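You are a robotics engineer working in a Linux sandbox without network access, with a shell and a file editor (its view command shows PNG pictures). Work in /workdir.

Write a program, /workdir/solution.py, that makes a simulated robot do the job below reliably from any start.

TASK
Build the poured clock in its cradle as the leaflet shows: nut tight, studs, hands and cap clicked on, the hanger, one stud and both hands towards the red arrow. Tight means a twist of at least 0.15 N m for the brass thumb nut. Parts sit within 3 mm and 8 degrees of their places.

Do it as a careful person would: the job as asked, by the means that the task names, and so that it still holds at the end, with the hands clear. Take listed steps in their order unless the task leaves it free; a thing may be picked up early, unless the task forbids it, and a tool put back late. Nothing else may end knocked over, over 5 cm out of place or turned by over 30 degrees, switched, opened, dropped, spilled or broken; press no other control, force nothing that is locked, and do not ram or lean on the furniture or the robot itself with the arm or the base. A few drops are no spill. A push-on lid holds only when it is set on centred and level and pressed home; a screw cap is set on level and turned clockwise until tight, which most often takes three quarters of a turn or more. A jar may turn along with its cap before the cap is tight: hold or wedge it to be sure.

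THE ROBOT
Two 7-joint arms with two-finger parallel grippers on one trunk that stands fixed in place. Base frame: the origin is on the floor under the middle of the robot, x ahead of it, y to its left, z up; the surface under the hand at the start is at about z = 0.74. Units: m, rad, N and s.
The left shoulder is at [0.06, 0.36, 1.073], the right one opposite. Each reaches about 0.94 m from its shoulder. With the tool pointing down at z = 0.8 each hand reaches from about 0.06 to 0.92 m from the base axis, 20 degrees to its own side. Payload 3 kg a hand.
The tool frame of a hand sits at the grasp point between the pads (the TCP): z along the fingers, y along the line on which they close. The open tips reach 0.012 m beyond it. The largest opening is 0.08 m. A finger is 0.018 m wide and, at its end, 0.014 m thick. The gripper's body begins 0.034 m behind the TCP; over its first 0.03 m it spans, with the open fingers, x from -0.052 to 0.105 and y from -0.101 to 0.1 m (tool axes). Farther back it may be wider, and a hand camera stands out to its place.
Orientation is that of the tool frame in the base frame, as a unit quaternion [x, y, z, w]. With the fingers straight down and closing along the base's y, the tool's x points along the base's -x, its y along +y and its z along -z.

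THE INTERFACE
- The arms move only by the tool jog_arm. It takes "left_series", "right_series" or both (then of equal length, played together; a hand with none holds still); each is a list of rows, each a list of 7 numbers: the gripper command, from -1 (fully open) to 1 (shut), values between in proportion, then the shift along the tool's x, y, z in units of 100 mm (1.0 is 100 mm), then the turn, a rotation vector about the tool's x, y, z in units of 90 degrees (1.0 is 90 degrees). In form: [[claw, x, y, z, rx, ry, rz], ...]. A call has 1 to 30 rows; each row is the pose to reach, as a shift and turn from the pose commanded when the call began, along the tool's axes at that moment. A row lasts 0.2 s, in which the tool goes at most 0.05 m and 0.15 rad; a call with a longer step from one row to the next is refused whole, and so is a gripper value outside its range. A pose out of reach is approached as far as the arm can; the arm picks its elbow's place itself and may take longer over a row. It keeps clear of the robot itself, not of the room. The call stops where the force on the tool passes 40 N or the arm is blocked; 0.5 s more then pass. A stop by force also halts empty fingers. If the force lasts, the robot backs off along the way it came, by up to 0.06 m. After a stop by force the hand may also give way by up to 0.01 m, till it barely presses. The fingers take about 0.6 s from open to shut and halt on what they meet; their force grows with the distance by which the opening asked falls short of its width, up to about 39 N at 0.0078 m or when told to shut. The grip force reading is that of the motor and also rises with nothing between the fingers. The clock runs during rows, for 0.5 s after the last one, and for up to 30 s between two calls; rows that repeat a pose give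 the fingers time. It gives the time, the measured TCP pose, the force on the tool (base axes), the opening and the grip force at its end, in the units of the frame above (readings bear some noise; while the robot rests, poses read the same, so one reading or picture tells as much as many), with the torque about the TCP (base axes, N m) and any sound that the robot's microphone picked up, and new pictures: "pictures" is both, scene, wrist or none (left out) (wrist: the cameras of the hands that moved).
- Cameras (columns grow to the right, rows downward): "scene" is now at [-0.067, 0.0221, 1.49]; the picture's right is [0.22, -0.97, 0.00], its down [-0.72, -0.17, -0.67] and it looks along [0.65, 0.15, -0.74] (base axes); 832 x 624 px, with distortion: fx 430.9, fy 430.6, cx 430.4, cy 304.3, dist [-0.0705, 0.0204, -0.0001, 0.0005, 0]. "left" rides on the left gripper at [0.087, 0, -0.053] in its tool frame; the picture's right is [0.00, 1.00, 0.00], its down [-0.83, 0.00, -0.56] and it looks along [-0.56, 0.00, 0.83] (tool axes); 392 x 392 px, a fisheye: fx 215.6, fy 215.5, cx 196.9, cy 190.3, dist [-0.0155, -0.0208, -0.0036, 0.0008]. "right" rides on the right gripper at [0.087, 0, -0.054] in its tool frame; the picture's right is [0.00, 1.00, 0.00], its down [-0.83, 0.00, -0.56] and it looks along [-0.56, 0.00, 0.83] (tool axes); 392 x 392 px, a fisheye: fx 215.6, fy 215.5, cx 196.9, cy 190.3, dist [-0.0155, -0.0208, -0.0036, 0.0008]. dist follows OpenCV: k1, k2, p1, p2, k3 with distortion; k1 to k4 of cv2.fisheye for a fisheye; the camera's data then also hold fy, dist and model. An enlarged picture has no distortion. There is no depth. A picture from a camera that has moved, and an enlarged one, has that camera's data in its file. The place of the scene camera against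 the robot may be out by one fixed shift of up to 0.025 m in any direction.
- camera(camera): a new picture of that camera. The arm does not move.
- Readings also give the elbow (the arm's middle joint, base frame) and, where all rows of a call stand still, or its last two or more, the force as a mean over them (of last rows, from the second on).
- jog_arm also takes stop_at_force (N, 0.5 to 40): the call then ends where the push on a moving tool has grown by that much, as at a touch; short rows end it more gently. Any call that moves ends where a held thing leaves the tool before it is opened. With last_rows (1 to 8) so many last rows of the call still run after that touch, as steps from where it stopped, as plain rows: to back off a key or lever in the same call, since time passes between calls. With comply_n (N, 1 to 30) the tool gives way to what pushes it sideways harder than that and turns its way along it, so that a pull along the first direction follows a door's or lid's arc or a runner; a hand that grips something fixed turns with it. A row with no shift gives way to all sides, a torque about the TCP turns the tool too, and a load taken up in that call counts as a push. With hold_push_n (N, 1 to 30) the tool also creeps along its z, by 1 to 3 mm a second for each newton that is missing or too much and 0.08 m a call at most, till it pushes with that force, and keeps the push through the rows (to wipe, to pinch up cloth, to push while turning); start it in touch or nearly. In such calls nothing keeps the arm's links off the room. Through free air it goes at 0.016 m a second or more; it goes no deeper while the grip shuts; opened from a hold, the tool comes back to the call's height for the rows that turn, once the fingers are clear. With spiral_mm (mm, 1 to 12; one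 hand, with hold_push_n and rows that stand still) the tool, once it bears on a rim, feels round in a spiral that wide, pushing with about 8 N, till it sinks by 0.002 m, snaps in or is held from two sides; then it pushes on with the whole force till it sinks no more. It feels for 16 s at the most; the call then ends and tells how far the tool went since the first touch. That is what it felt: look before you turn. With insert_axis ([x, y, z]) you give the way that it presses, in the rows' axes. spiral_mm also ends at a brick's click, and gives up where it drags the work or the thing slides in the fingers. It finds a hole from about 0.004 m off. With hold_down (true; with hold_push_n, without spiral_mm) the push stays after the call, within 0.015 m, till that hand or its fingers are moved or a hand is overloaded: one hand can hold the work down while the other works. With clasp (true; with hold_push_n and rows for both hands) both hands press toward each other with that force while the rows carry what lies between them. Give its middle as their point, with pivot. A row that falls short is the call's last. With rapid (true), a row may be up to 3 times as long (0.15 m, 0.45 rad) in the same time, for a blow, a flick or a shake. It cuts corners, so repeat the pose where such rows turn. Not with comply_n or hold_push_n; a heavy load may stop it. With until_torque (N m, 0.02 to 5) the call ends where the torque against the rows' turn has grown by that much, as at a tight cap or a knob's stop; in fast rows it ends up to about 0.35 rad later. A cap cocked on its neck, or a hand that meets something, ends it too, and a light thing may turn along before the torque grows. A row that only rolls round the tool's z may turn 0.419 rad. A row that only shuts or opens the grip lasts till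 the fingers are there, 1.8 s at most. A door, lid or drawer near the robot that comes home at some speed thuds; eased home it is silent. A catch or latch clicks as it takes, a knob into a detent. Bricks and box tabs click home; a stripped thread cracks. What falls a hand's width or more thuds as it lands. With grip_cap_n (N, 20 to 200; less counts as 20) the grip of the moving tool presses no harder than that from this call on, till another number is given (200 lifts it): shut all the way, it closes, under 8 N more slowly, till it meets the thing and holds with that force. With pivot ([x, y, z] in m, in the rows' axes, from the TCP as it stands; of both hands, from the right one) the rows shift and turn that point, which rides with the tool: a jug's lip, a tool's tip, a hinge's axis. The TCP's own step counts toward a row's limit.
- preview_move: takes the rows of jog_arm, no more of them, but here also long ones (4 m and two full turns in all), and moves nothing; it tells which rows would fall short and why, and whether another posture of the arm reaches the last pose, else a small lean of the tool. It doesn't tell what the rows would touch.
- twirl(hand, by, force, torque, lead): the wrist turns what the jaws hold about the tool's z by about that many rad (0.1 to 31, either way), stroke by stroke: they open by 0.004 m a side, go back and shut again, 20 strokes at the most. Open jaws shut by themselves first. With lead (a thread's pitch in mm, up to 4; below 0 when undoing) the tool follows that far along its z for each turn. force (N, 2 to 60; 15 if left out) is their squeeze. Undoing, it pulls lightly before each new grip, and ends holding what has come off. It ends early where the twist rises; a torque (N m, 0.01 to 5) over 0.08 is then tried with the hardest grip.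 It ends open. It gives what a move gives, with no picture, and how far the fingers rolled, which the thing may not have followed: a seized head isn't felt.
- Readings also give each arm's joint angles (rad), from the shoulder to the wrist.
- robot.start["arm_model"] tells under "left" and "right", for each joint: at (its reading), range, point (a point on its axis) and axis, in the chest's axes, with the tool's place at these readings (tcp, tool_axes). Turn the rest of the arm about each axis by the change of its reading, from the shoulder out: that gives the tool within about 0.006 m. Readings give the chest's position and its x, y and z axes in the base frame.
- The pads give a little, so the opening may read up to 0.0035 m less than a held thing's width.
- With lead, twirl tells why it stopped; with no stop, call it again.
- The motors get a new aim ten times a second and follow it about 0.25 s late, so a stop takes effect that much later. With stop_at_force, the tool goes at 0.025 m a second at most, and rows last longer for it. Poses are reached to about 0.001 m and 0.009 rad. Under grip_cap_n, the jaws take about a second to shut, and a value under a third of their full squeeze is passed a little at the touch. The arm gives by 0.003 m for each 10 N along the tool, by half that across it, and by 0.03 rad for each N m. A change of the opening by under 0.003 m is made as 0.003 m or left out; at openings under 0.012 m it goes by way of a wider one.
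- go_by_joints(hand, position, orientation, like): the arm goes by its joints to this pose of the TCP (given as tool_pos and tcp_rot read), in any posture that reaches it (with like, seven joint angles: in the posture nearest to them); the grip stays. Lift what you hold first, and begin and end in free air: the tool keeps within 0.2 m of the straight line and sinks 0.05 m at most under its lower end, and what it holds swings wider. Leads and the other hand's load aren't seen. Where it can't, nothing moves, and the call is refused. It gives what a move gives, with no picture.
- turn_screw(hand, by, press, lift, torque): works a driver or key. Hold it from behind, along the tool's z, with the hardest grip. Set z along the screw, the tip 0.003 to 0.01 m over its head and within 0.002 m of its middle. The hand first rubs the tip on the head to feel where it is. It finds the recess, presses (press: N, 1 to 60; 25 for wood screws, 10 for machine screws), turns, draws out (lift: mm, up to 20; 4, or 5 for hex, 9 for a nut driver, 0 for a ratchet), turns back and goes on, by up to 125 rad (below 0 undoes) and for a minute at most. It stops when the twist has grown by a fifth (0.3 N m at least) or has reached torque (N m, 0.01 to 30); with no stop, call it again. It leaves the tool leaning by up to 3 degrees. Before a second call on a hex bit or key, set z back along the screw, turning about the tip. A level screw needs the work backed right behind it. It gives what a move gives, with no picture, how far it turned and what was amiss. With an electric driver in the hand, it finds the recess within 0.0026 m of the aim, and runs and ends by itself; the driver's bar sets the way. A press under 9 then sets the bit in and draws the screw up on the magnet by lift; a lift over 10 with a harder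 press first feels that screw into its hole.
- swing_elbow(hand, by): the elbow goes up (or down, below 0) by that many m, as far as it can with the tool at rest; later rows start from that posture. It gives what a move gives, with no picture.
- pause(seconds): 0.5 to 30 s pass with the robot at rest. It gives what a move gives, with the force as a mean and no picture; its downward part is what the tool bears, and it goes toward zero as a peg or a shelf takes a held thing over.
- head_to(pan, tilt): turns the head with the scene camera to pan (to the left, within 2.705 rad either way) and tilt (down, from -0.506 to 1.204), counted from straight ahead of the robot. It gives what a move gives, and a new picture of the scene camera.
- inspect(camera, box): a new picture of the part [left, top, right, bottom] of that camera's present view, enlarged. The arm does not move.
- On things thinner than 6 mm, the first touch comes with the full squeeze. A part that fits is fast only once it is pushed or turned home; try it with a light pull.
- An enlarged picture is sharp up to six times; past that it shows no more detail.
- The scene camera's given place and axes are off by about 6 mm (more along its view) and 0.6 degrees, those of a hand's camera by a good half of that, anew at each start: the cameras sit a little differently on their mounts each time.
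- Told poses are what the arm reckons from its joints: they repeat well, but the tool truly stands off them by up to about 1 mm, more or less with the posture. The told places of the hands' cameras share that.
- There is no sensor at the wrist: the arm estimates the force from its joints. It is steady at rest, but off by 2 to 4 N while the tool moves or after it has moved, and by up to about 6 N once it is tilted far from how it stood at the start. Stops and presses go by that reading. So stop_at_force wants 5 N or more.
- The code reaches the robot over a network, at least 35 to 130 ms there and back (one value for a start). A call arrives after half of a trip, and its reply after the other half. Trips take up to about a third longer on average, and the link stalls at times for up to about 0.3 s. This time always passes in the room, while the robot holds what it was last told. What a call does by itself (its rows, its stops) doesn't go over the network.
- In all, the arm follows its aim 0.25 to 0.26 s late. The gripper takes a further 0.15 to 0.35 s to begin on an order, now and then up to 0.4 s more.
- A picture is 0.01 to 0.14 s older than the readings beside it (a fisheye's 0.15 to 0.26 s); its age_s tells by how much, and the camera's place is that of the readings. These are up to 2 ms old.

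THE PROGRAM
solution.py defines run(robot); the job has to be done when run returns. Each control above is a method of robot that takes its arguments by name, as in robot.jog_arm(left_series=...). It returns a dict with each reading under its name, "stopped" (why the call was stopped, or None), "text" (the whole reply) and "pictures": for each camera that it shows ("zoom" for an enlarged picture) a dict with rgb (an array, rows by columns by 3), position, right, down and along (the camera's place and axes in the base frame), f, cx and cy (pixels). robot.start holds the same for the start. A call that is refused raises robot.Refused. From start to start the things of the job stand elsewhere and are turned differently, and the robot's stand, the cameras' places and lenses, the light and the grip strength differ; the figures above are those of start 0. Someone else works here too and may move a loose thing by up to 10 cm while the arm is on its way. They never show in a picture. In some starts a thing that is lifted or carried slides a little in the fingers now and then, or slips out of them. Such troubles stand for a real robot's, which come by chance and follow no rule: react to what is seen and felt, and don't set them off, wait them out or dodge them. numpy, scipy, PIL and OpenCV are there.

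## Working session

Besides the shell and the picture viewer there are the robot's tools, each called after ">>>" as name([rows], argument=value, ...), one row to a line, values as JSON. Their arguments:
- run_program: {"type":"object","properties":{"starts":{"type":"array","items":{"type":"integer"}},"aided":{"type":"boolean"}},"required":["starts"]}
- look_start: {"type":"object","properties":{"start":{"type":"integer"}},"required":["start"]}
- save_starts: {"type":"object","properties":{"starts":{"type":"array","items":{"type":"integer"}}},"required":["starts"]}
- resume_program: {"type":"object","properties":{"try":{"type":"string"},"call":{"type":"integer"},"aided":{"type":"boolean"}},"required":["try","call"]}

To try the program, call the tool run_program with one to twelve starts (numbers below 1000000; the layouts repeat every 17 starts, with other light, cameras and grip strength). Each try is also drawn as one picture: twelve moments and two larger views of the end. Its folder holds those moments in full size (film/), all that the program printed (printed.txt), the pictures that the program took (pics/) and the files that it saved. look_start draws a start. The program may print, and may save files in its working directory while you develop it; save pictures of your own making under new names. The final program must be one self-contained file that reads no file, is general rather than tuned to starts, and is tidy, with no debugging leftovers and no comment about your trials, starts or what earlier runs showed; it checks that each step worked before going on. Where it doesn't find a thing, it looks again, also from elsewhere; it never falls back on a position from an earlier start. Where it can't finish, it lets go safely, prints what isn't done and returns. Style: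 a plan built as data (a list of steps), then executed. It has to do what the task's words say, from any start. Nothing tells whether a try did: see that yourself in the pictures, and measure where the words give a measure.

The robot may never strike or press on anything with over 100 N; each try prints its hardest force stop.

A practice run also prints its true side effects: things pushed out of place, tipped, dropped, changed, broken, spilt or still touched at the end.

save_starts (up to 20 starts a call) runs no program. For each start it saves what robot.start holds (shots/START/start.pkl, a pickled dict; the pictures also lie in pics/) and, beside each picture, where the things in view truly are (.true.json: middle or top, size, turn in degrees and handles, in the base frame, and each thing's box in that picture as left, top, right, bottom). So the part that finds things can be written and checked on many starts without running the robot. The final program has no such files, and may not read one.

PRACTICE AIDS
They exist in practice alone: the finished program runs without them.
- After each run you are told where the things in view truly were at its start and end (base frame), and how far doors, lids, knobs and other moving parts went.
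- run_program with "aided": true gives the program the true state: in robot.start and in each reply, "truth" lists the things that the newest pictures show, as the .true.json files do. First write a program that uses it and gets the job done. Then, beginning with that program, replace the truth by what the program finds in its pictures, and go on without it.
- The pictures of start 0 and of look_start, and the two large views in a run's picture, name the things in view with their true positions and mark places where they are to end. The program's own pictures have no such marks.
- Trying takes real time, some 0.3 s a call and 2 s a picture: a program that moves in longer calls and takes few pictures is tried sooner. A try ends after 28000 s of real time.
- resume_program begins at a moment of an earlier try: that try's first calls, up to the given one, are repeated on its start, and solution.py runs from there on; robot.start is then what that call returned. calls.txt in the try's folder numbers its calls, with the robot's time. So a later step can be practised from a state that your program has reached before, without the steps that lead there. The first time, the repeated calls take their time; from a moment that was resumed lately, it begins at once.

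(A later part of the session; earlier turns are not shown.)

```bash
cd /workdir; sed -n 1,330p src/g_job.py
```

```text
# ---------------------------------------------------------------- the job

# A part's place in the clock: its final pose; how much higher it rests until it is fastened; how far it goes
# from first meeting the shaft or hole to that rest; how much higher it stops if it misses; what to aim by.
Seat = namedtuple("Seat", "kind pose proud lead miss landmark")
Step = namedtuple("Step", "text action seat")

STAND_TOP, POST_TOP, FACE_TOP, PIN_TIP = 39 * MM, 46 * MM, 52 * MM, 77 * MM
ALL_LEANS = np.arange(-180, 180, 5) * DEG
NEAR_MISSES = [(0, 0), (1, 0), (-1, 0), (0, 1), (0, -1), (1.8, 0.6), (-1.8, -0.6), (1, -1.3), (-1, 1.3)]
ATTEMPTS = 6


def rim_grasp(arm, contact, heading, slope, opening):
    """A tool whose fingers point along the heading and down the slope, the lower pad's rear edge at the contact."""
    side = np.sign(arm.shoulder[1])
    rot = turn(z=heading + side * 90 * DEG) @ turn(x=side * (slope - 90 * DEG)) @ DOWN
    return Pose(contact + rot @ [0, -side * opening / 2, 6 * MM], rot)


def lever_path(arm, underside, heading):
    """Tool poses and openings that slide under the rim of the face, lever it up, and then lift it pinched."""
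    ahead, pivot = level(heading), underside + 55 * MM * level(heading)

    def at(lift, slope, opening):
        return rim_grasp(arm, pivot + 0.13 * (np.sin(lift) * UP - np.cos(lift) * ahead), heading, slope, opening)

    under = [(at(0, 39 * DEG, WIDEST) + (-3 * MM * UP - back * ahead), WIDEST) for back in np.linspace(0.04, 0, 11)]
    lever = [(at(8 * DEG * share, (39 + 2 * share) * DEG, opening), opening)
             for share, opening in np.linspace((0, WIDEST), (1, 0.021), 13)]
    pinched = [(at(lift, slope, (6 * MM + 18 * MM * np.sin(slope - lift)) / np.cos(slope - lift)), 0.0)
               for lift, slope in np.linspace((8, 41), (23, 23), 13)[1:] * DEG]
    return under, lever, pinched


def laying_path(arm, start, underside, heading):
    """Tool poses and openings that let the face down from the pinch onto its support, and draw back."""
    ahead = level(heading)
    first = start([0, np.sign(arm.shoulder[1]) * 3 * MM, -6 * MM])
    last = np.r_[first[:2], underside - 4 * MM] - 4 * MM * ahead
    path = []
    for share in np.linspace(0, 1, 21)[1:]:
        opening, slope = min(WIDEST, 0.008 + 0.094 * share), (18 + 20 * max(0, share - 0.4) / 0.6) * DEG
        tool = rim_grasp(arm, first + (last - first) * share, heading, slope, opening)
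        lowest = underside - 34 * MM + 0.1 * np.cos(slope) - 0.043 * np.sin(slope)
        path.append((tool + max(0, lowest - tool.at[2]) * UP, opening))
    return path + [(path[-1][0] + -back * ahead, WIDEST) for back in np.linspace(0, 0.04, 9)[1:]]


class Job:
    """What is known of the bench and the clock, and the skills that the steps are made of."""

    def __init__(self, robot):
        self.rig = Rig(robot)
        self.arms = self.rig.arms
        self.head = self.clock = self.stand = None
        self.terrain = Terrain(np.full(BENCH.shape[:2], TABLE + PIN_TIP))
        self.skew, self.attempt = 0.0, 0  # the skew is the turn of the face against the arrow
        self.fitted, self.begun = [], None

    # ------------------------------------------------------------ knowing where things are

    def get_ready(self, _):
        for arm in self.arms:
            arm.travel(arm.parking, self.terrain, WIDEST)
            arm.calibrate()
        self.head = Head(self.rig)
        self.survey_bench()

    def park(self, keep=None):
        for arm in self.arms:
            if arm is not keep and norm(arm.aim.at - arm.parking.at) > 0.02:
                arm.travel(arm.parking, self.terrain)

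    def has(self, kind):
        return any(seat.kind == kind for seat in self.fitted)

    def target(self, seat):
        return self.clock @ flat((0, 0, 0), self.skew if seat.kind == "stud" else 0) @ seat.pose

    def survey_bench(self):
        """Looks over the bench with the arms out of the way, and measures the cradle anew if it has moved."""
        for _ in range(4):
            self.park()
            self.head.refresh()
            self.map_bench()
            kind = "face" if self.has("face") else "cradle"
            seen = self.head.survey.things[kind][:1]
            if self.clock and seen and self.is_where_it_was(kind, seen[0]):
                return
            self.measure_clock(kind, seen)
        raise Trouble("the cradle does not stay in one place")

    def is_where_it_was(self, kind, seen):
        middle, known = PARTS[kind].middle, self.clock + (POST_TOP * UP if kind == "face" else 0)
        turned = kind == "cradle" and abs(wrap(seen.yaw - known.yaw)) > 5 * DEG
        return off_ray(self.head.camera.at, seen(middle), known(middle)) < 5 * MM and not turned

    def measure_clock(self, kind, seen):
        rough = (seen or self.search_bench(kind))[0]
        if kind == "cradle":
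            self.clock = None
            found = self.measure(kind, rough, 20)
        else:
            shape, rough = BASE + placed(PARTS["face"].shape, Pose(POST_TOP * UP)), flat([*rough.at[:2], TABLE])
            views = self.examine(rough(drum(150, 18)), 20)
            found = likeliest(views, shape, [guess(pose, (10, 10, 2), (0.1, 0.1, 5)) for pose in spun(rough)])
            if found.support < 0.6:
                raise Trouble("the cradle is not to be made out")
        self.clock = flat(found.pose.at, found.pose.yaw)
        if seen:
            self.head.learn(kind, seen[0], self.clock + (POST_TOP * UP if kind == "face" else 0))

    def loose(self, survey, kind):
        """The things of a kind that a survey shows apart from the clock, the nearest first."""
        if self.has(kind) and kind != "stud":
            return []
        taken = [self.clock(PARTS["cradle"].middle)] if self.clock and kind == "cap" else []
        if kind in ("stud", "nut"):
            taken = [self.target(seat)([0, 0, 30 * MM if seat.kind == "movement" else 4 * MM]) for seat in self.fitted]
        things = [pose for pose in survey.things[kind]
                  if all(off_ray(survey.eye, pose(PARTS[kind].middle), point) > 16 * MM for point in taken)]
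        return sorted(things, key=lambda pose: norm(pose.at[:2]))

    def map_bench(self, without=None):
        """Makes the terrain from the survey and the clock, leaving out the thing that is about to be taken."""
        survey, solids = self.head.survey, []
        for kind, part in PARTS.items():
            things = self.loose(survey, kind)
            if kind == "cradle" and self.clock:
                things, solids = [self.clock], [self.clock(solid) for solid in NEST]
            if without and without[0] == kind:
                things = [pose for pose in things if off_ray(survey.eye, pose.at, without[1].at) > part.width / 2 + 8 * MM]
            things += [self.target(seat) for seat in self.fitted if seat.kind == kind]
            solids += [pose(solid) for pose in things for _, solid in part.shape]
        if self.stand:
            solids.append(self.stand(drum(52, 0)))
        self.terrain = Terrain(survey.ground, solids)

    def stations(self, arm, point, height):
        """Two poses from which the hand's camera has a point in view, from other sides at each attempt."""
        azimuth = bearing(point - arm.shoulder)
        heading = azimuth + (0, 50, -50)[self.attempt % 3] * DEG
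        poses = []
        for offset in np.array([(0.06, -0.03, height + 0.03), (0, 0.03, height)]):
            for back in np.arange(0, 0.3, 0.01):
                place = flat(point, heading)(offset) + back * (0.15 * UP - level(azimuth))
                lean = np.clip(4 * (back - offset[0]), 0, 20 * DEG)
                pose = Pose(place, turn(*level(azimuth - 90 * DEG) * lean) @ attitude(heading))
                if arm.stretch(pose) < FULL_STRETCH - 0.01 and arm.clear(pose, self.terrain):
                    break
            poses.append(pose)
        return poses

    def nearest_arm(self, point):
        return min(self.arms, key=lambda arm: norm(point - arm.shoulder))

    def examine(self, points, margin, arm=None):
        """Two views of these points by a hand's camera."""
        middle = (points.min(0) + points.max(0)) / 2
        arm = arm or self.nearest_arm(middle)
        self.park(keep=arm)
        views = []
        for pose in self.stations(arm, middle, 0.04 + 0.35 * np.ptp(points, axis=0).max()):
            arm.travel(pose, self.terrain, WIDEST)
            views.append(arm.look_past(points, margin))
        return views

    def measure(self, kind, rough, doubt, arm=None):
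        views = self.examine(rough(points_of(PARTS[kind].shape)), 2.2 * doubt + 4, arm)
        found = identify(kind, views, rough, doubt)
        if found.support < 0.6:
            raise Trouble(f"the {kind} is not where it was seen")
        return found

    def search_bench(self, kind):
        """Looks for a kind of thing with the hands' cameras, from places all over the bench."""
        for distance, side in product((0.55, 0.72), (-0.2, 0.2, -0.45, 0.45)):
            spot = np.array([distance, side, TABLE])
            arm = self.nearest_arm(spot)
            self.park(keep=arm)
            arm.travel(arm.drawn_in(Pose(spot + 0.2 * UP, attitude(bearing(spot - arm.shoulder)))), self.terrain, WIDEST)
            things = self.loose(Survey([arm.look_past(spot[None], 250)]), kind)
            if things:
                return things
        raise Trouble(f"no {kind} is to be found")

    def find(self, kind):
        """Measures a loose thing of this kind and takes it off the terrain."""
        self.survey_bench()
        seen = self.loose(self.head.survey, kind)
        rough = seen[self.attempt // 2 % len(seen)] if seen else self.search_bench(kind)[0]
        found = self.measure(kind, rough, 7 if self.attempt < 2 else 10)
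        if seen:
            self.head.learn(kind, rough, found.pose)
        self.map_bench(without=(kind, found.pose))
        return found

    # ------------------------------------------------------------ taking and placing

    def free_spot(self):
        """A bare place on the table that both arms reach."""
        candidates = sorted(block(range(400, 520, 10), range(-200, 201, 20), [TABLE / MM]),
                            key=lambda spot: norm(spot[:2] - [0.46, 0]))
        for margin, spot in product((100, 60, 35), candidates):
            if self.terrain.clearance(spot[None], margin) > -MM:
                return spot
        raise Trouble("there is no free place on the table")

    def stopovers(self, part):
        """Poses in which a part may be put down on the way: upright, or else on its side."""
        spot = self.free_spot()
        lowest = points_of(part.shape)[:, 2].min()
        upright = spun(Pose(spot - lowest * UP))
        tipped = Pose(spot + (part.width / 2 + 2 * MM) * UP)
        lying = [pose @ Pose(rot=turn(y=tip * DEG) @ turn(z=half)) @ Pose(-part.middle)
                 for pose in spun(tipped, 12) for tip in (90, 105) for half in (0, np.pi)]
        return [upright] + [lying] * (len(part.rests) == len(UPRIGHT + LYING))

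    def bring(self, seat, found=None):
        """Brings a part to its seat, by way of the table if no single grasp will do, and keeps hold of it."""
        part = PARTS[seat.kind]
        for _ in range(4):
            found = found or self.find(seat.kind)
            start = self.grounded(part, found.pose)
            rest = self.target(seat) + seat.proud * UP
            leans = [0.0] if seat.kind == "nut" else ALL_LEANS
            route = plan_route(self.arms, self.terrain, part, start, [rest] if part.sides else spun(rest), leans)
            if route:
                self.pick(seat.kind, found, start, route)
                return route.arm, self.insert(route.arm, seat, route.place @ route.hold)
            routes = (plan_route(self.arms, self.terrain, part, start, goals, ALL_LEANS) for goals in self.stopovers(part))
            route = next(filter(None, routes), None)
            if not route:
                raise Trouble(f"there is no way to take the {seat.kind}")
            self.pick(seat.kind, found, start, route)
            self.put_down(route.arm, route.place @ route.hold)
            found = None
        raise Trouble(f"the {seat.kind} does not come within reach of its place")

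    def grounded(self, part, pose):
        """The pose with its height set right against the terrain, if it is only a little off."""
        gap = self.terrain.clearance(pose(points_of(part.shape)), 0)
        return pose + (-gap if abs(gap) < 2 * MM else 0) * UP

    def pick(self, kind, found, start, route):
        arm, part = route.arm, PARTS[kind]
        self.park(keep=arm)
        arm.travel(route.pick + 0.025 * UP, self.terrain, min(WIDEST, part.width + 2 * GAP))
        again = observe(arm.look_past(found.pose(points_of(part.shape)), 8), part.shape, widened(found, 0.7))
        if again.support < 0.5:
            raise Trouble(f"the {kind} has moved")
        tool = route.pick + (again.pose.at - start.at)
        arm.grip(part.width + GAP)
        if arm.lower(tool) > 2 * MM:
            raise Trouble(f"something is in the way at the {kind}")
        place = arm.pose.inverse(tool(route.hold.at))
        arm.grip(0)
        arm.load, arm.hold = kind, Pose(place * [1, 0, 1], route.hold.rot)
        arm.rise(0.03)
        self.check_load(arm)

    def check_load(self, arm, view=None):
        """Makes sure that the part is still between the fingers, and sees in a view how it sits there."""
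        part = PARTS[arm.load]
        if abs(arm.reading("grip_width") + MM - min(part.width, 6 * MM if arm.load == "face" else 1)) > 2.5 * MM:
            raise Trouble(f"the {arm.load} is not properly between the fingers")
        if not view:
            return
        view.camera, camera = arm.lens, view.camera
        for doubt in (1, 3):
            turns = (0.3, 2.5 * doubt, 2 * doubt if part.sides == 2 else 0.3)
            seen = observe(view, part.shape, guess(arm.hold, (doubt, 0.3, doubt), turns))
            if seen.support > 0.55:
                view.camera, arm.hold = camera, seen.pose
                return
        raise Trouble(f"the {arm.load} has shifted in the fingers")

    def let_go(self, arm):
        arm.move(arm.aim, min(WIDEST, arm.reading("grip_width") + GAP), rest=3, touching=True)
        arm.load = None
        arm.rise(0.03)

    def put_down(self, arm, goal):
        arm.travel(goal @ arm.hold.inverse + 0.015 * UP, self.terrain)
        self.check_load(arm, arm.look(arm.pose(arm.hold(points_of(PARTS[arm.load].shape))), 8))
        arm.lower(goal @ arm.hold.inverse)
        self.let_go(arm)

    def insert(self, arm, seat, goal):
        """Puts the held part into its seat, where it is expected in the goal pose. Returns its true pose there."""
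        part, frame = PARTS[seat.kind], self.target(seat)
        mark = guess(frame, (2.5, 2.5, 1), (0.1, 0.1, 1 if seat.kind == "movement" else 0.05))
        hover = goal @ arm.hold.inverse + (seat.lead + 6 * MM) * UP
        sideways = [Pose(goal.at) @ flat((0, 0, 12 * MM), yaw * DEG) @ Pose(-goal.at) @ hover
                    for yaw in (70, -70, 45, -45, 25, -25)]
        sideways = [pose for pose in sideways if arm.strain(pose) < 3 and arm.clear(pose + 0.04 * UP, self.terrain)]
        for pose in sideways[:1] + [hover]:
            arm.travel(pose, self.terrain)
            held = placed(part.shape, arm.pose @ arm.hold)
            view = arm.look(points_of(held + placed(seat.landmark, mark.pose)), 8)
            self.check_load(arm, view)
            view.blank([view.tool(solid) for solid in finger_solids(arm.reading("grip_width"))]
                       + [solid for _, solid in placed(part.shape, view.tool @ arm.hold)])
            mark = observe(view, seat.landmark, mark)
            if mark.support < 0.4:
                raise Trouble(f"the place of the {seat.kind} is not where it was")
        goal = mark.pose @ frame.inverse @ goal
        tool = goal @ arm.hold.inverse
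        self.begun = seat
        for ahead, aside in NEAR_MISSES:
            aimed = tool + flat((0, 0, 0), bearing(-view.camera.inverse.rot[2]))([ahead * MM, aside * MM, 0])
            arm.move(aimed + (seat.lead + 2 * MM) * UP, step=4 * MM)
            if arm.lower(aimed + -1.5 * MM * UP, slow=seat.lead + 3.5 * MM) - 1.5 * MM < seat.miss / 2:
                return mark.pose
            arm.rise(4 * MM)
            self.check_load(arm)
        raise Trouble(f"the {seat.kind} does not go into its place")

    def seat_part(self, seat):
        """Sees to it that a part rests in its seat. Returns the arm that is there and the part's final pose."""
        found = None
        if self.begun is seat:
            self.survey_bench()
            try:
                found = self.measure(seat.kind, self.target(seat) + seat.proud * UP, 3)
            except Trouble:
                self.begun = None
```

```bash
cd /workdir; sed -n 331,641p src/g_job.py
```

```text
            else:
                if self.is_seated(seat, found.pose, self.target(seat)):
                    return self.nearest_arm(found.pose.at), Pose([*found.pose.at[:2], self.target(seat).at[2]],
                                                                 self.target(seat).rot)
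                self.map_bench(without=(seat.kind, found.pose))
        return self.bring(seat, found)

    def is_seated(self, seat, pose, target, proud=None):
        offset = target.inverse @ pose
        highest = (seat.proud if proud is None else proud) + 2 * MM
        return (norm(offset.at[:2]) < 2.5 * MM and -2.5 * MM < offset.at[2] < highest and offset.tilt < 7 * DEG
                and (not PARTS[seat.kind].sides or abs(offset.yaw) < 5 * DEG))

    def glance(self, arm, seat, target):
        """Checks from where the hand is that a part is in its seat, and returns its pose."""
        part = PARTS[seat.kind]
        shape = [(None, solid) for _, solid in seat.landmark if solid[:, 2].max() > part.height + 2 * MM]
        turns = (0.5, 0.5, 4 if part.sides else 0.1)
        view = arm.look_past(target(points_of(part.shape)), 8)
        seen = observe(view, part.shape + shape, guess(target + seat.proud / 2 * UP, (1.5, 1.5, 1), turns))
        if seen.support < 0.45 or not self.is_seated(seat, seen.pose, target):
            raise Trouble(f"the {seat.kind} is not in its place")
        return seen.pose

    # ------------------------------------------------------------ the movement

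    def fit_movement(self, seat):
        arm, _ = self.seat_part(seat)
        if arm.load:
            self.let_go(arm)
        found = self.measure(seat.kind, self.target(seat), 3, arm)
        if not self.is_seated(seat, found.pose, self.target(seat)) or found.pose.tilt > 2.5 * DEG:
            raise Trouble("the movement is not down in the nest with its hanger to the arrow")
        self.clock = flat([*found.pose.at[:2], self.clock.at[2]], self.clock.yaw)

    # ------------------------------------------------------------ the face

    def best_heading(self, arm, middle, path_for, allowed=lambda heading: True):
        """The heading of the fingers for which a path round the face is clear and easiest."""
        side = np.sign(arm.shoulder[1])
        for change in sorted(range(-50, 51, 5), key=abs):
            heading = side * (change - 70) * DEG
            if allowed(heading):
                path = path_for(heading)[::3]
                room = min(self.terrain.clearance(tool(BODY), 5) for tool, _ in path)
                if room > -2 * MM and all(arm.reaches(tool) for tool, _ in path[::3]):
                    return heading
        raise Trouble("there is no way to handle the face")

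    def lift_face(self, arm, face):
        heading = self.best_heading(arm, face.at, lambda heading: sum(lever_path(arm, face.at, heading), []))
        under, lever, pinched = lever_path(arm, face.at, heading)
        self.park(keep=arm)
        terrain = Terrain(self.terrain.heights, [face(points_of(PARTS["face"].shape))])
        arm.travel(under[0][0], terrain, WIDEST)
        seen = observe(self.head.look(face(drum(110, 0))), PARTS["face"].shape, guess(face, (3, 3, 0.1), 0.1))
        if seen.support < 0.4 or norm(seen.pose.at - face.at) > 4 * MM:
            raise Trouble("the face has moved")
        arm.follow(*zip(*under), stop_at_force=8)
        arm.follow(*zip(*lever), touching=True)
        arm.grip(0, touching=True)
        arm.follow(*zip(*pinched), touching=True)
        across = np.sign(arm.shoulder[1]) * 90 * DEG
        arm.load, arm.hold = "face", Pose([0, 0, 69 * MM], turn(x=across)) @ Pose(-PARTS["face"].middle)
        arm.move(arm.aim + 0.05 * UP, step=0.01)
        self.check_load(arm)

    def lay_face(self, arm, underside, heading, lead):
        """Lets the pinched face down with its underside to this point. With a lead, it first threads the shaft."""
        rot = rim_grasp(arm, underside, heading, 18 * DEG, 0).rot

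        def tool(height):
            return Pose(underside + height * UP - rot @ arm.hold(PARTS["face"].middle), rot)

        arm.travel(tool(lead + 12 * MM), self.terrain)
        for _ in range(2):
            self.check_load(arm)
            held = arm.pose @ arm.hold
            view = self.head.look(held(drum(110, 0)))
            doubt = np.kron(np.eye(2), arm.pose.rot)
            first = guess(Pose(), (4, 0.3, 4), (2, 0.5, 2))
            seen = observe(view, PARTS["face"].shape, Estimate(held, doubt @ first.cov @ doubt.T, 0))
            if seen.support < 0.4:
                raise Trouble("the face has shifted in the fingers")
            arm.hold = arm.pose.inverse @ seen.pose
            arm.move(tool(lead + 12 * MM), step=0.01)
        for offset in NEAR_MISSES:
            goal = tool(25 * MM) + [*np.array(offset) * 2.5 * MM, 0]
            arm.move(goal + (lead - 17 * MM) * UP, step=0.01)
            if arm.lower(goal, slow=lead - 17 * MM) < 3 * MM:
                break
            arm.rise(5 * MM)
        else:
            raise Trouble("the face does not go over the shaft")
        arm.load = None
        arm.follow(*zip(*laying_path(arm, goal, underside[2], heading)), touching=True)
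        arm.move(arm.aim + (0.08 * UP - 0.02 * level(heading)), step=0.02)

    def fit_face(self, seat):
        if self.begun is not seat:
            face = self.find("face").pose
            arm, self.stand = self.nearest_arm(face.at), flat(face.at)
            self.map_bench(without=("face", face))
            underside = self.target(seat).at

            def path_for(heading):
                start = rim_grasp(arm, underside + 48 * MM * UP - 72 * MM * level(heading), heading, 18 * DEG, 6 * MM)
                return laying_path(arm, start, underside[2], heading)

            heading = self.best_heading(arm, underside, path_for,
                                        lambda heading: abs(wrap(heading - self.clock.yaw, 90 * DEG)) < 25 * DEG)
            self.lift_face(arm, self.stand)
            self.lay_face(arm, underside, heading, seat.lead)
            self.begun = seat
        self.map_bench()
        found = self.measure("face", self.target(seat), 3)
        if not self.is_seated(seat, found.pose, self.target(seat)) or found.pose.tilt > 2 * DEG:
            raise Trouble("the face does not lie flat round the shaft")

    def read_skew(self, arm):
        face = self.clock + POST_TOP * UP
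        views = self.examine(face(points_of(PARTS["face"].shape)), 8, arm)
        found = likeliest(views, PARTS["face"].shape, [guess(face, 2, 0.1)])
        if found.support < 0.6:
            raise Trouble("the face is not where it was")
        self.skew = wrap(hole_bearing(views, found.pose) - self.clock.yaw, 90 * DEG)
        return found.pose

    def align_face(self, arm):
        """Turns the loose face with both fingertips until a stud hole is towards the arrow."""
        for _ in range(6):
            face = self.read_skew(arm)
            if abs(self.skew) < 1.5 * DEG:
                return
            swing = -1.15 * self.skew
            touch = Pose(face.at + (6 * MM + TIP) * UP, attitude(bearing(face.at - arm.shoulder) - swing / 2))
            arm.travel(touch + 0.025 * UP, self.terrain, 0.07)
            arm.lower(touch + -3 * MM * UP, slow=7 * MM)
            start = arm.pose + -1.5 * MM * UP
            arm.follow([start] + arm.line(start, Pose(start.at, turn(z=swing) @ start.rot), 8 * MM), touching=True)
            arm.rise(0.03)
        raise Trouble("the face does not turn")

    # ------------------------------------------------------------ the nut

    def screw(self, arm, seat, turns):
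        """Turns the nut clockwise (or back) by at most so many turns, and tells whether it came tight."""
        if not arm.load:
            part, target = PARTS["nut"], self.target(seat)
            nut = self.measure("nut", target + seat.proud / 2 * UP, 2, arm).pose
            tool = Pose(nut.at + (TIP + 3 * MM) * UP, attitude(bearing(nut.at - arm.shoulder)))
            arm.travel(tool + 0.025 * UP, self.terrain, part.width + GAP)
            if arm.lower(tool) > 2 * MM:
                raise Trouble("something is in the way at the nut")
        arm.load, tight = None, False
        for _ in range(abs(turns)):
            way = float(np.sign(turns))
            reply = self.rig.call("twirl", hand=arm.side, by=way * 6.3, force=20 if turns > 0 else 60, lead=way * 0.75,
                                  **{"torque": 0.25} if turns > 0 else {})
            arm.take_measured()
            tight = "twist" in (reply["stopped"] or "")
            if tight:
                break
        self.let_go(arm)
        return tight

    def fit_nut(self, seat):
        arm, _ = self.seat_part(seat)
        tight = arm.load and self.screw(arm, seat, 4)
        for _ in range(3):
            if tight:
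                self.screw(arm, seat, -1)
            self.align_face(arm)
            tight = self.screw(arm, seat, 8)
            if not tight:
                raise Trouble("the nut does not come tight")
            self.read_skew(arm)
            if abs(self.skew) < 3.5 * DEG:
                break
        else:
            raise Trouble("the face turns away from the arrow")
        if not self.is_seated(seat, self.measure("nut", self.target(seat), 2, arm).pose, self.target(seat), 0):
            raise Trouble("the nut is not down on the face")

    # ------------------------------------------------------------ studs, hands and cap

    def pressing_poses(self, seat, target):
        """Tool poses that put a fingertip on a part, and the opening for them.

        The clock would tip under a push on a stud alone, so the other finger bears on the face beyond the shaft.
        """
        top = target.at + (seat.proud + PARTS[seat.kind].height) * UP
        if seat.kind != "stud":
            opening, across = (0.0 if seat.kind == "cap" else 0.01), 0.0
            frames = spun(Pose(top))
        else:
            opening, across = WIDEST, 47 * MM
            frames = [flat(top, target.yaw) @ Pose(rot=turn(y=-3 * DEG) @ turn(z=side * 90 * DEG)) for side in (1, -1)]
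        poses = []
        for frame, lean in product(frames, (0, 10, -10, 20, -20)):
            rot = frame.rot @ attitude(0, lean * DEG)
            contact = [8 * MM * np.sign(lean), across * np.sign(rot[:, 1] @ target.rot[:, 0]), TIP]
            poses.append(Pose(top - rot @ contact, rot))
        return poses, opening

    def press(self, arm, touch, stride):
        """Pushes straight down, harder with each stride, until the part snaps or the arm's limit is reached."""
        rest_force = arm.force
        if arm.lower(touch + -3 * MM * UP, slow=7 * MM) > 6 * MM:
            raise Trouble("the part stands too high")
        push = arm.aim
        while push.at[2] > touch.at[2] - 0.035:
            push += np.r_[0.12 * MM * (arm.force - rest_force)[:2], -stride]
            reply = arm.move(push, touching=True)
            if reply.get("heard") == "snap" or reply["stopped"]:
                break
        arm.rise(0.03)
        return reply.get("heard") == "snap"

    def click_on(self, seat):
        arm, target = self.seat_part(seat)
        if arm.load:
            self.let_go(arm)
        poses, opening = self.pressing_poses(seat, target)
        arm, touch = best_pose(self.arms, self.terrain, poses, finger_points(opening, opening) - [0, 0, 0.01])
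        self.park(keep=arm)
        for stride in (2.5 * MM, 6 * MM):
            arm.travel(touch + 0.03 * UP, self.terrain, max(opening, 0.03))
            seen = self.glance(arm, seat, target)
            arm.grip(opening)
            if self.press(arm, touch + (seen.at - target.at) * [1, 1, 0], stride):
                arm.grip(max(opening, 0.03))
                self.glance(arm, seat, target)
                return
        raise Trouble(f"the {seat.kind} does not click")

    # ------------------------------------------------------------ getting out of trouble

    def recover(self):
        """Puts down what the hands hold and takes them out of the way."""
        for arm in self.arms:
            if arm.load and arm.reading("grip_width") < 2 * MM:
                arm.load = None
            if arm.load == "face":
                self.lay_face(arm, self.stand.at, np.sign(arm.shoulder[1]) * -70 * DEG, 25 * MM)
            elif arm.load:
                arm.rise(0.03)
                part, spot = PARTS[arm.load], self.free_spot()
                tools = [goal @ arm.hold.inverse for goals in self.stopovers(part) for goal in goals]
                tools.append(Pose(spot + 0.02 * UP, attitude(bearing(spot - arm.shoulder))))
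                tool = min(tools, key=lambda tool: posture_cost(arm, tool))
                arm.travel(tool + 0.02 * UP, self.terrain)
                arm.lower(tool, slow=0.02)
                self.let_go(arm)
            elif arm.aim.at[2] < TABLE + 0.1:
                self.let_go(arm)
        self.park()

    def carry_out(self, step):
        for self.attempt in range(ATTEMPTS):
            try:
                if self.attempt:
                    self.recover()
                step.action(self, step.seat)
            except Trouble as trouble:
                print(f"{step.text}: {trouble}")
            else:
                self.fitted += [step.seat] if step.seat else []
                return True
        return False


def seat_for(kind, height, proud, lead, miss, landmark, radius=0.0, hour=0):
    """A seat from sizes in mm above the table, its landmark given in the same way."""
    pose = flat((0, 0, 0), -hour * 30 * DEG) @ Pose([radius * MM, 0, height * MM])
    return Seat(kind, pose, proud * MM, lead * MM, miss * MM, placed(landmark, Pose(-height * MM * UP)))


def shaft_above(height):
    return [(cue, drum(radius, max(low, height), high)) for cue, radius, low, high
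            in (("brass", 4.6, 52, 60), (None, 2.5, 61, 68), ("brass", 1.5, 68, 77)) if high > height]


NUT_ON = [("brass", drum(11.2, 52, 61))]
YELLOW_ON = NUT_ON + [(None, block([0, 43], [-6, 6], [64, 66.5])), ("brass", drum(8.2, 62.5, 66.5))]
WHITE_ON = YELLOW_ON + [(None, block([0, 61], [-6, 6], [69, 71.5])), ("white", drum(8.2, 67.5, 71.5))]

PLAN = [
    Step("look over the bench", Job.get_ready, None),
    Step("movement into the nest, hanger to the arrow", Job.fit_movement, seat_for("movement", 30, 0, 9, 6, POSTS)),
    Step("face over the shaft", Job.fit_face, seat_for("face", 46, 0, 34, 0, [])),
    Step("nut tight, a stud hole to the arrow", Job.fit_nut, seat_for("nut", 52, 5.2, 20, 4, shaft_above(52))),
    *(Step(f"stud clicked in at {hour} o'clock", Job.click_on,
           seat_for("stud", 52, 1.3, 4.2, 4.2, [("hole", drum(2.5, 52))], HOLE_CIRCLE, hour)) for hour in (12, 3, 6, 9)),
    Step("yellow hand clicked on, to the arrow", Job.click_on,
         seat_for("yellow hand", 62.5, 1.5, 13, 4, NUT_ON + shaft_above(61))),
    Step("white hand clicked on, to the arrow", Job.click_on,
         seat_for("white hand", 67.5, 1.5, 8, 6, YELLOW_ON + shaft_above(66.5))),
    Step("cap clicked on", Job.click_on, seat_for("cap", 72, 1.5, 4, 4, WHITE_ON + shaft_above(71.5))),
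]


def run(robot):
    job = Job(robot)
    for index, step in enumerate(PLAN):
        if not job.carry_out(step):
            print("Not done: " + "; ".join(step.text for step in PLAN[index:]))
            break
    else:
        print("The clock is built.")
    job.recover()
```

```bash
cd /workdir; cat dev/hook.py dev/mk dev/ob
```

```text
# ---- dev only
import pickle, builtins, time, traceback, os, io, sys, copy
np.set_printoptions(precision=4, suppress=True, linewidth=250)
_log=open('log.txt','w'); os.makedirs('obs',exist_ok=True)
D=dict(calls=0,obs=0,quiet=0,truth={},t0=time.time(),views=[])
def log(*a): builtins.print(*a,file=_log,flush=True)
def print(*a): builtins.print(*a); log('>>>',*a)
def ps(p): return f"{(p.at*1000).round(1)} yaw {p.yaw/DEG:.1f} tilt {p.tilt/DEG:.1f}"
def ts(p): return f"{(p.at*1000).round(1)} hd {wrap(bearing(p.rot[:,1])-np.pi/2)/DEG:.0f} ln {np.arcsin(p.rot[2,0])/DEG:.0f} rl {np.arcsin(p.rot[2,1])/DEG:.0f}"
def who():
    f=sys._getframe(2); out=[]
    while f:
        n=f.f_code.co_name
        if n not in ('follow','call','zoom','wrapped','run','carry_out','<module>','<lambda>','<listcomp>','<genexpr>','move') and f.f_code.co_filename==who.__code__.co_filename: out.append(n)
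        f=f.f_back
    return '<'.join(out[:2])
def patch(obj,name):
    def deco(fn):
        old=obj[name] if isinstance(obj,dict) else getattr(obj,name)
        def wrapped(*a,**k): return fn(old,*a,**k)
        if isinstance(obj,dict): obj[name]=wrapped
        else: setattr(obj,name,wrapped)
    return deco
@patch(Rig,'call')
def _(old,self,control,**k):
    D['calls']+=1; r=old(self,control,**k); D['last']=r
    for t in r.get('truth') or []: D['truth'].setdefault(D['calls'],[]).append(t)
    if control!='inspect':
        side=k.get('hand') or ('left' if 'left_series' in k else 'right'); arm=self.arms[side=='right']
        extra=(r['stopped'] or '')[:60]+' '+str(r.get('heard') or '')+(f" rolled {r.get('fingers rolled')} M{r[side+'_moment']}" if control=='twirl' else '')
        log(f"{D['calls']} {r['time']:.0f}s {who().replace('_<','')} {side[0]} {ts(arm.pose)} F{arm.force.round(0)} w{arm.reading('grip_width')*1000:.1f} {extra}")
    return r
def overlay(view,shape,pose,tag):
    im=cv2.resize(np.nan_to_num(view.rgb,nan=90).clip(0,255).astype(np.uint8),None,fx=1.5,fy=1.5,interpolation=cv2.INTER_CUBIC)
    for p in view.project(view.outline(shape,pose,6).points):
        if abs(p).max()<3000: cv2.circle(im,tuple(((p+0.5)*1.5-0.5).round().astype(int).tolist()),1,(0,255,0),-1)
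    cv2.putText(im,tag,(3,20),0,0.7,(255,0,255),2); cv2.imwrite(f"obs/{D['obs']:03d}.jpg",im[...,::-1]); D['obs']+=1
def near_truth(pose):
    if not D['truth']: return ''
    T=D['truth'][max(D['truth'])]
    if max(D['truth'])<D['calls']: return ''
    T=sorted((t for t in T if 'board' not in t['name'] and 'leaf' not in t['name']),key=lambda t:norm(np.array(t['centre'])-pose.at))[:2]
    return ' || '+' '.join(f"{t['name'].split()[-2 if 'hand' in t['name'] else -1]}{(np.array(t['centre'])*1000).round().astype(int).tolist()}y{wrap((t['yaw']+90)*DEG)/DEG:.0f}t{t['tilt']}" for t in T)
def record(views,shape,first,e):
    if SAVE: pickle.dump(([dict(rgb=np.nan_to_num(v.rgb,nan=0).round().clip(0,255).astype(np.uint8),cam=(v.camera.at,v.camera.rot),f=v.focal,m=v.middle) for v in views],shape,[(g.pose.at,g.pose.rot,g.cov) for g in first]),open(f"obs/{D['obs']:03d}.pkl",'wb'))
@patch(globals(),'observe')
def _(old,view,shape,est):
    e=old(view,shape,est)
    if not D['quiet']:
        log(f"   obs{D['obs']} {who().replace('_<','')} s{e.support:.2f} {ps(e.pose)} d{((e.pose.at-est.pose.at)*1000).round(1)}{near_truth(e.pose) if e.pose.at[2]>.5 else ''}"); record([view],shape,[est],e); overlay(view,shape,e.pose,f"{D['obs']} {e.support:.2f}")
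    return e
@patch(globals(),'likeliest')
def _(old,views,shape,guesses):
    D['quiet']+=1
    try: e=old(views,shape,guesses)
    finally: D['quiet']-=1
    log(f"   obs{D['obs']} {who().replace('_<','')} s{e.support:.2f} {ps(e.pose)} d{((e.pose.at-guesses[0].pose.at)*1000).round(1)}{near_truth(e.pose)}"); record(views,shape,guesses,e)
    for v in views: overlay(v,shape,e.pose,f"{D['obs']} {e.support:.2f}")
    return e
@patch(globals(),'plan_route')
def _(old,arms,terrain,part,start,goals,leans):
    t=time.time(); r=old(arms,terrain,part,start,goals,leans)
    log(f"   route {time.time()-t:.1f}s",'none' if not r else f"{r.arm.side} cost {r.cost:.2f} mid {(r.hold(part.middle)*1000).round(1)} pick {ts(r.pick)} place {ts(r.place)}"); return r
@patch(Head,'refresh')
def _(old,self):
    old(self); S=self.survey
    log('   survey',' '.join(f"{k[:3]}:{','.join(str((p.at[:2]*1000).round().astype(int).tolist()) for p in v)}" for k,v in S.things.items() if v).replace(', ',' '))
    im=np.nan_to_num(np.fmax.reduce([v.sample(BENCH) for v in self.views])).clip(0,255).astype(np.uint8)
    for k,v in S.things.items():
        for p in v: cv2.circle(im,tuple(int(c) for c in cells(p.at))[::-1],int(PARTS[k].width*500)+5,(0,255,0) if k=='stud' else (255,0,255),1)
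    cv2.imwrite(f"obs/survey{D['calls']:04d}.jpg",im[::-1,::-1,::-1])
@patch(Job,'read_skew')
def _(old,self,*a):
    r=old(self,*a); log(f"   skew {self.skew/DEG:.1f} (clock yaw {self.clock.yaw/DEG:.1f})"); return r
def dump(o,f):
    def enc(o):
        if isinstance(o,Seat): return ('@seat',[st.seat is o for st in PLAN].index(True))
        if isinstance(o,Pose): return ('@pose',o.at,o.rot)
        if isinstance(o,list): return [enc(x) for x in o]
        return o
    j=o; pickle.dump(dict(start=D['start'],calls=D['calls'],job={k:enc(v) for k,v in vars(j).items() if k not in('rig','arms','head','terrain')},heights=cv2.imencode('.png',((j.terrain.heights-TABLE)*10000).astype(np.uint16))[1],
        arms=[{k:enc(v) for k,v in vars(a).items() if k in('aim','doubt','samples','lens','told_lens','opening','load','hold')} for a in j.arms],
        head=j.head and {k:enc(v) for k,v in vars(j.head).items() if k in('lessons','optics','told','camera')}),open(f,'wb'))
def restore(robot,f):
    s=pickle.load(open(f,'rb'))
    def dec(o):
        if isinstance(o,tuple) and o and isinstance(o[0],str): return PLAN[o[1]].seat if o[0]=='@seat' else Pose(o[1],o[2])
        return [dec(x) for x in o] if isinstance(o,list) else o
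    class Fake: start=s['start']
    j=Job(Fake); j.rig.robot=robot; D['start']=s['start']; D['calls']=s['calls']
    j.rig.readings=robot.start if 'left_tool_pos' in robot.start else j.rig.call('pause',seconds=0.5)
    vars(j).update({k:dec(v) for k,v in s['job'].items()}); j.terrain=Terrain(cv2.imdecode(s['heights'],-1)/10000+TABLE)
    for a,v in zip(j.arms,s['arms']): vars(a).update({k:dec(x) for k,x in v.items()})
    if s['head']: j.head=Head.__new__(Head); vars(j.head).update({k:dec(v) for k,v in s['head'].items()},rig=j.rig)
    return j
_Job=Job
@patch(Job,'carry_out')
def _(old,self,step):
    i=[s is step for s in PLAN].index(True)
    if i<FIRST or i>LAST: return True
    dump(self,f'state{i}.pkl'); log(f"=== step {i} at call {D['calls']} real {time.time()-D['t0']:.0f}s: {step.text}"); return old(self,step)
_run=run
def run(robot):
    global Job
    D['robot']=robot; D['start']=dict(robot.start)
    if RESUME: j=restore(robot,f'/workdir/runs/{RESUME}/state{FIRST}.pkl'); Job=lambda r:j
    try: _run(robot)
    except Exception: print(traceback.format_exc()[-1500:])
    log(f"=== end at call {D['calls']} real {time.time()-D['t0']:.0f}s")
#!/bin/bash
# mk [final] | mk LAST ATTEMPTS [RUN FIRST]
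cd /workdir
if [ "$1" = final ]; then cat src/[a-z]_*.py > solution.py; exit; fi
{ cat src/[a-z]_*.py dev/hook.py; echo "LAST=${1:-99}; ATTEMPTS=${2:-ATTEMPTS}; RESUME='$3'; FIRST=${4:-0}; SAVE=${SAVE:-1}"; [ -n "$EXTRA" ] && cat $EXTRA; } > solution.py
python3 -m py_compile solution.py && rm -rf __pycache__
[ -n "$3" ] && grep "=== step $4 " runs/$3/log.txt
exit 0
#!/usr/bin/env python3
import sys,glob,cv2,os
sys.path.insert(0,'/workdir/dev')
from mont import mont
run=sorted(glob.glob('/workdir/runs/*'+sys.argv[1]))[-1]; idx=list(eval(sys.argv[2])); idx=[i for i in idx if os.path.exists(f'{run}/obs/{i:03d}.jpg')]
mont([cv2.imread(f'{run}/obs/{i:03d}.jpg')[...,::-1] for i in idx],'/tmp/m.png',int(sys.argv[3]) if len(sys.argv)>3 else 4,int(sys.argv[4]) if len(sys.argv)>4 else 400)
```

```bash
cd /workdir; dev/ob 027_start4 "[23,24,25,26,7,8,9,10]" 4 480
```

```text
(no output)
```

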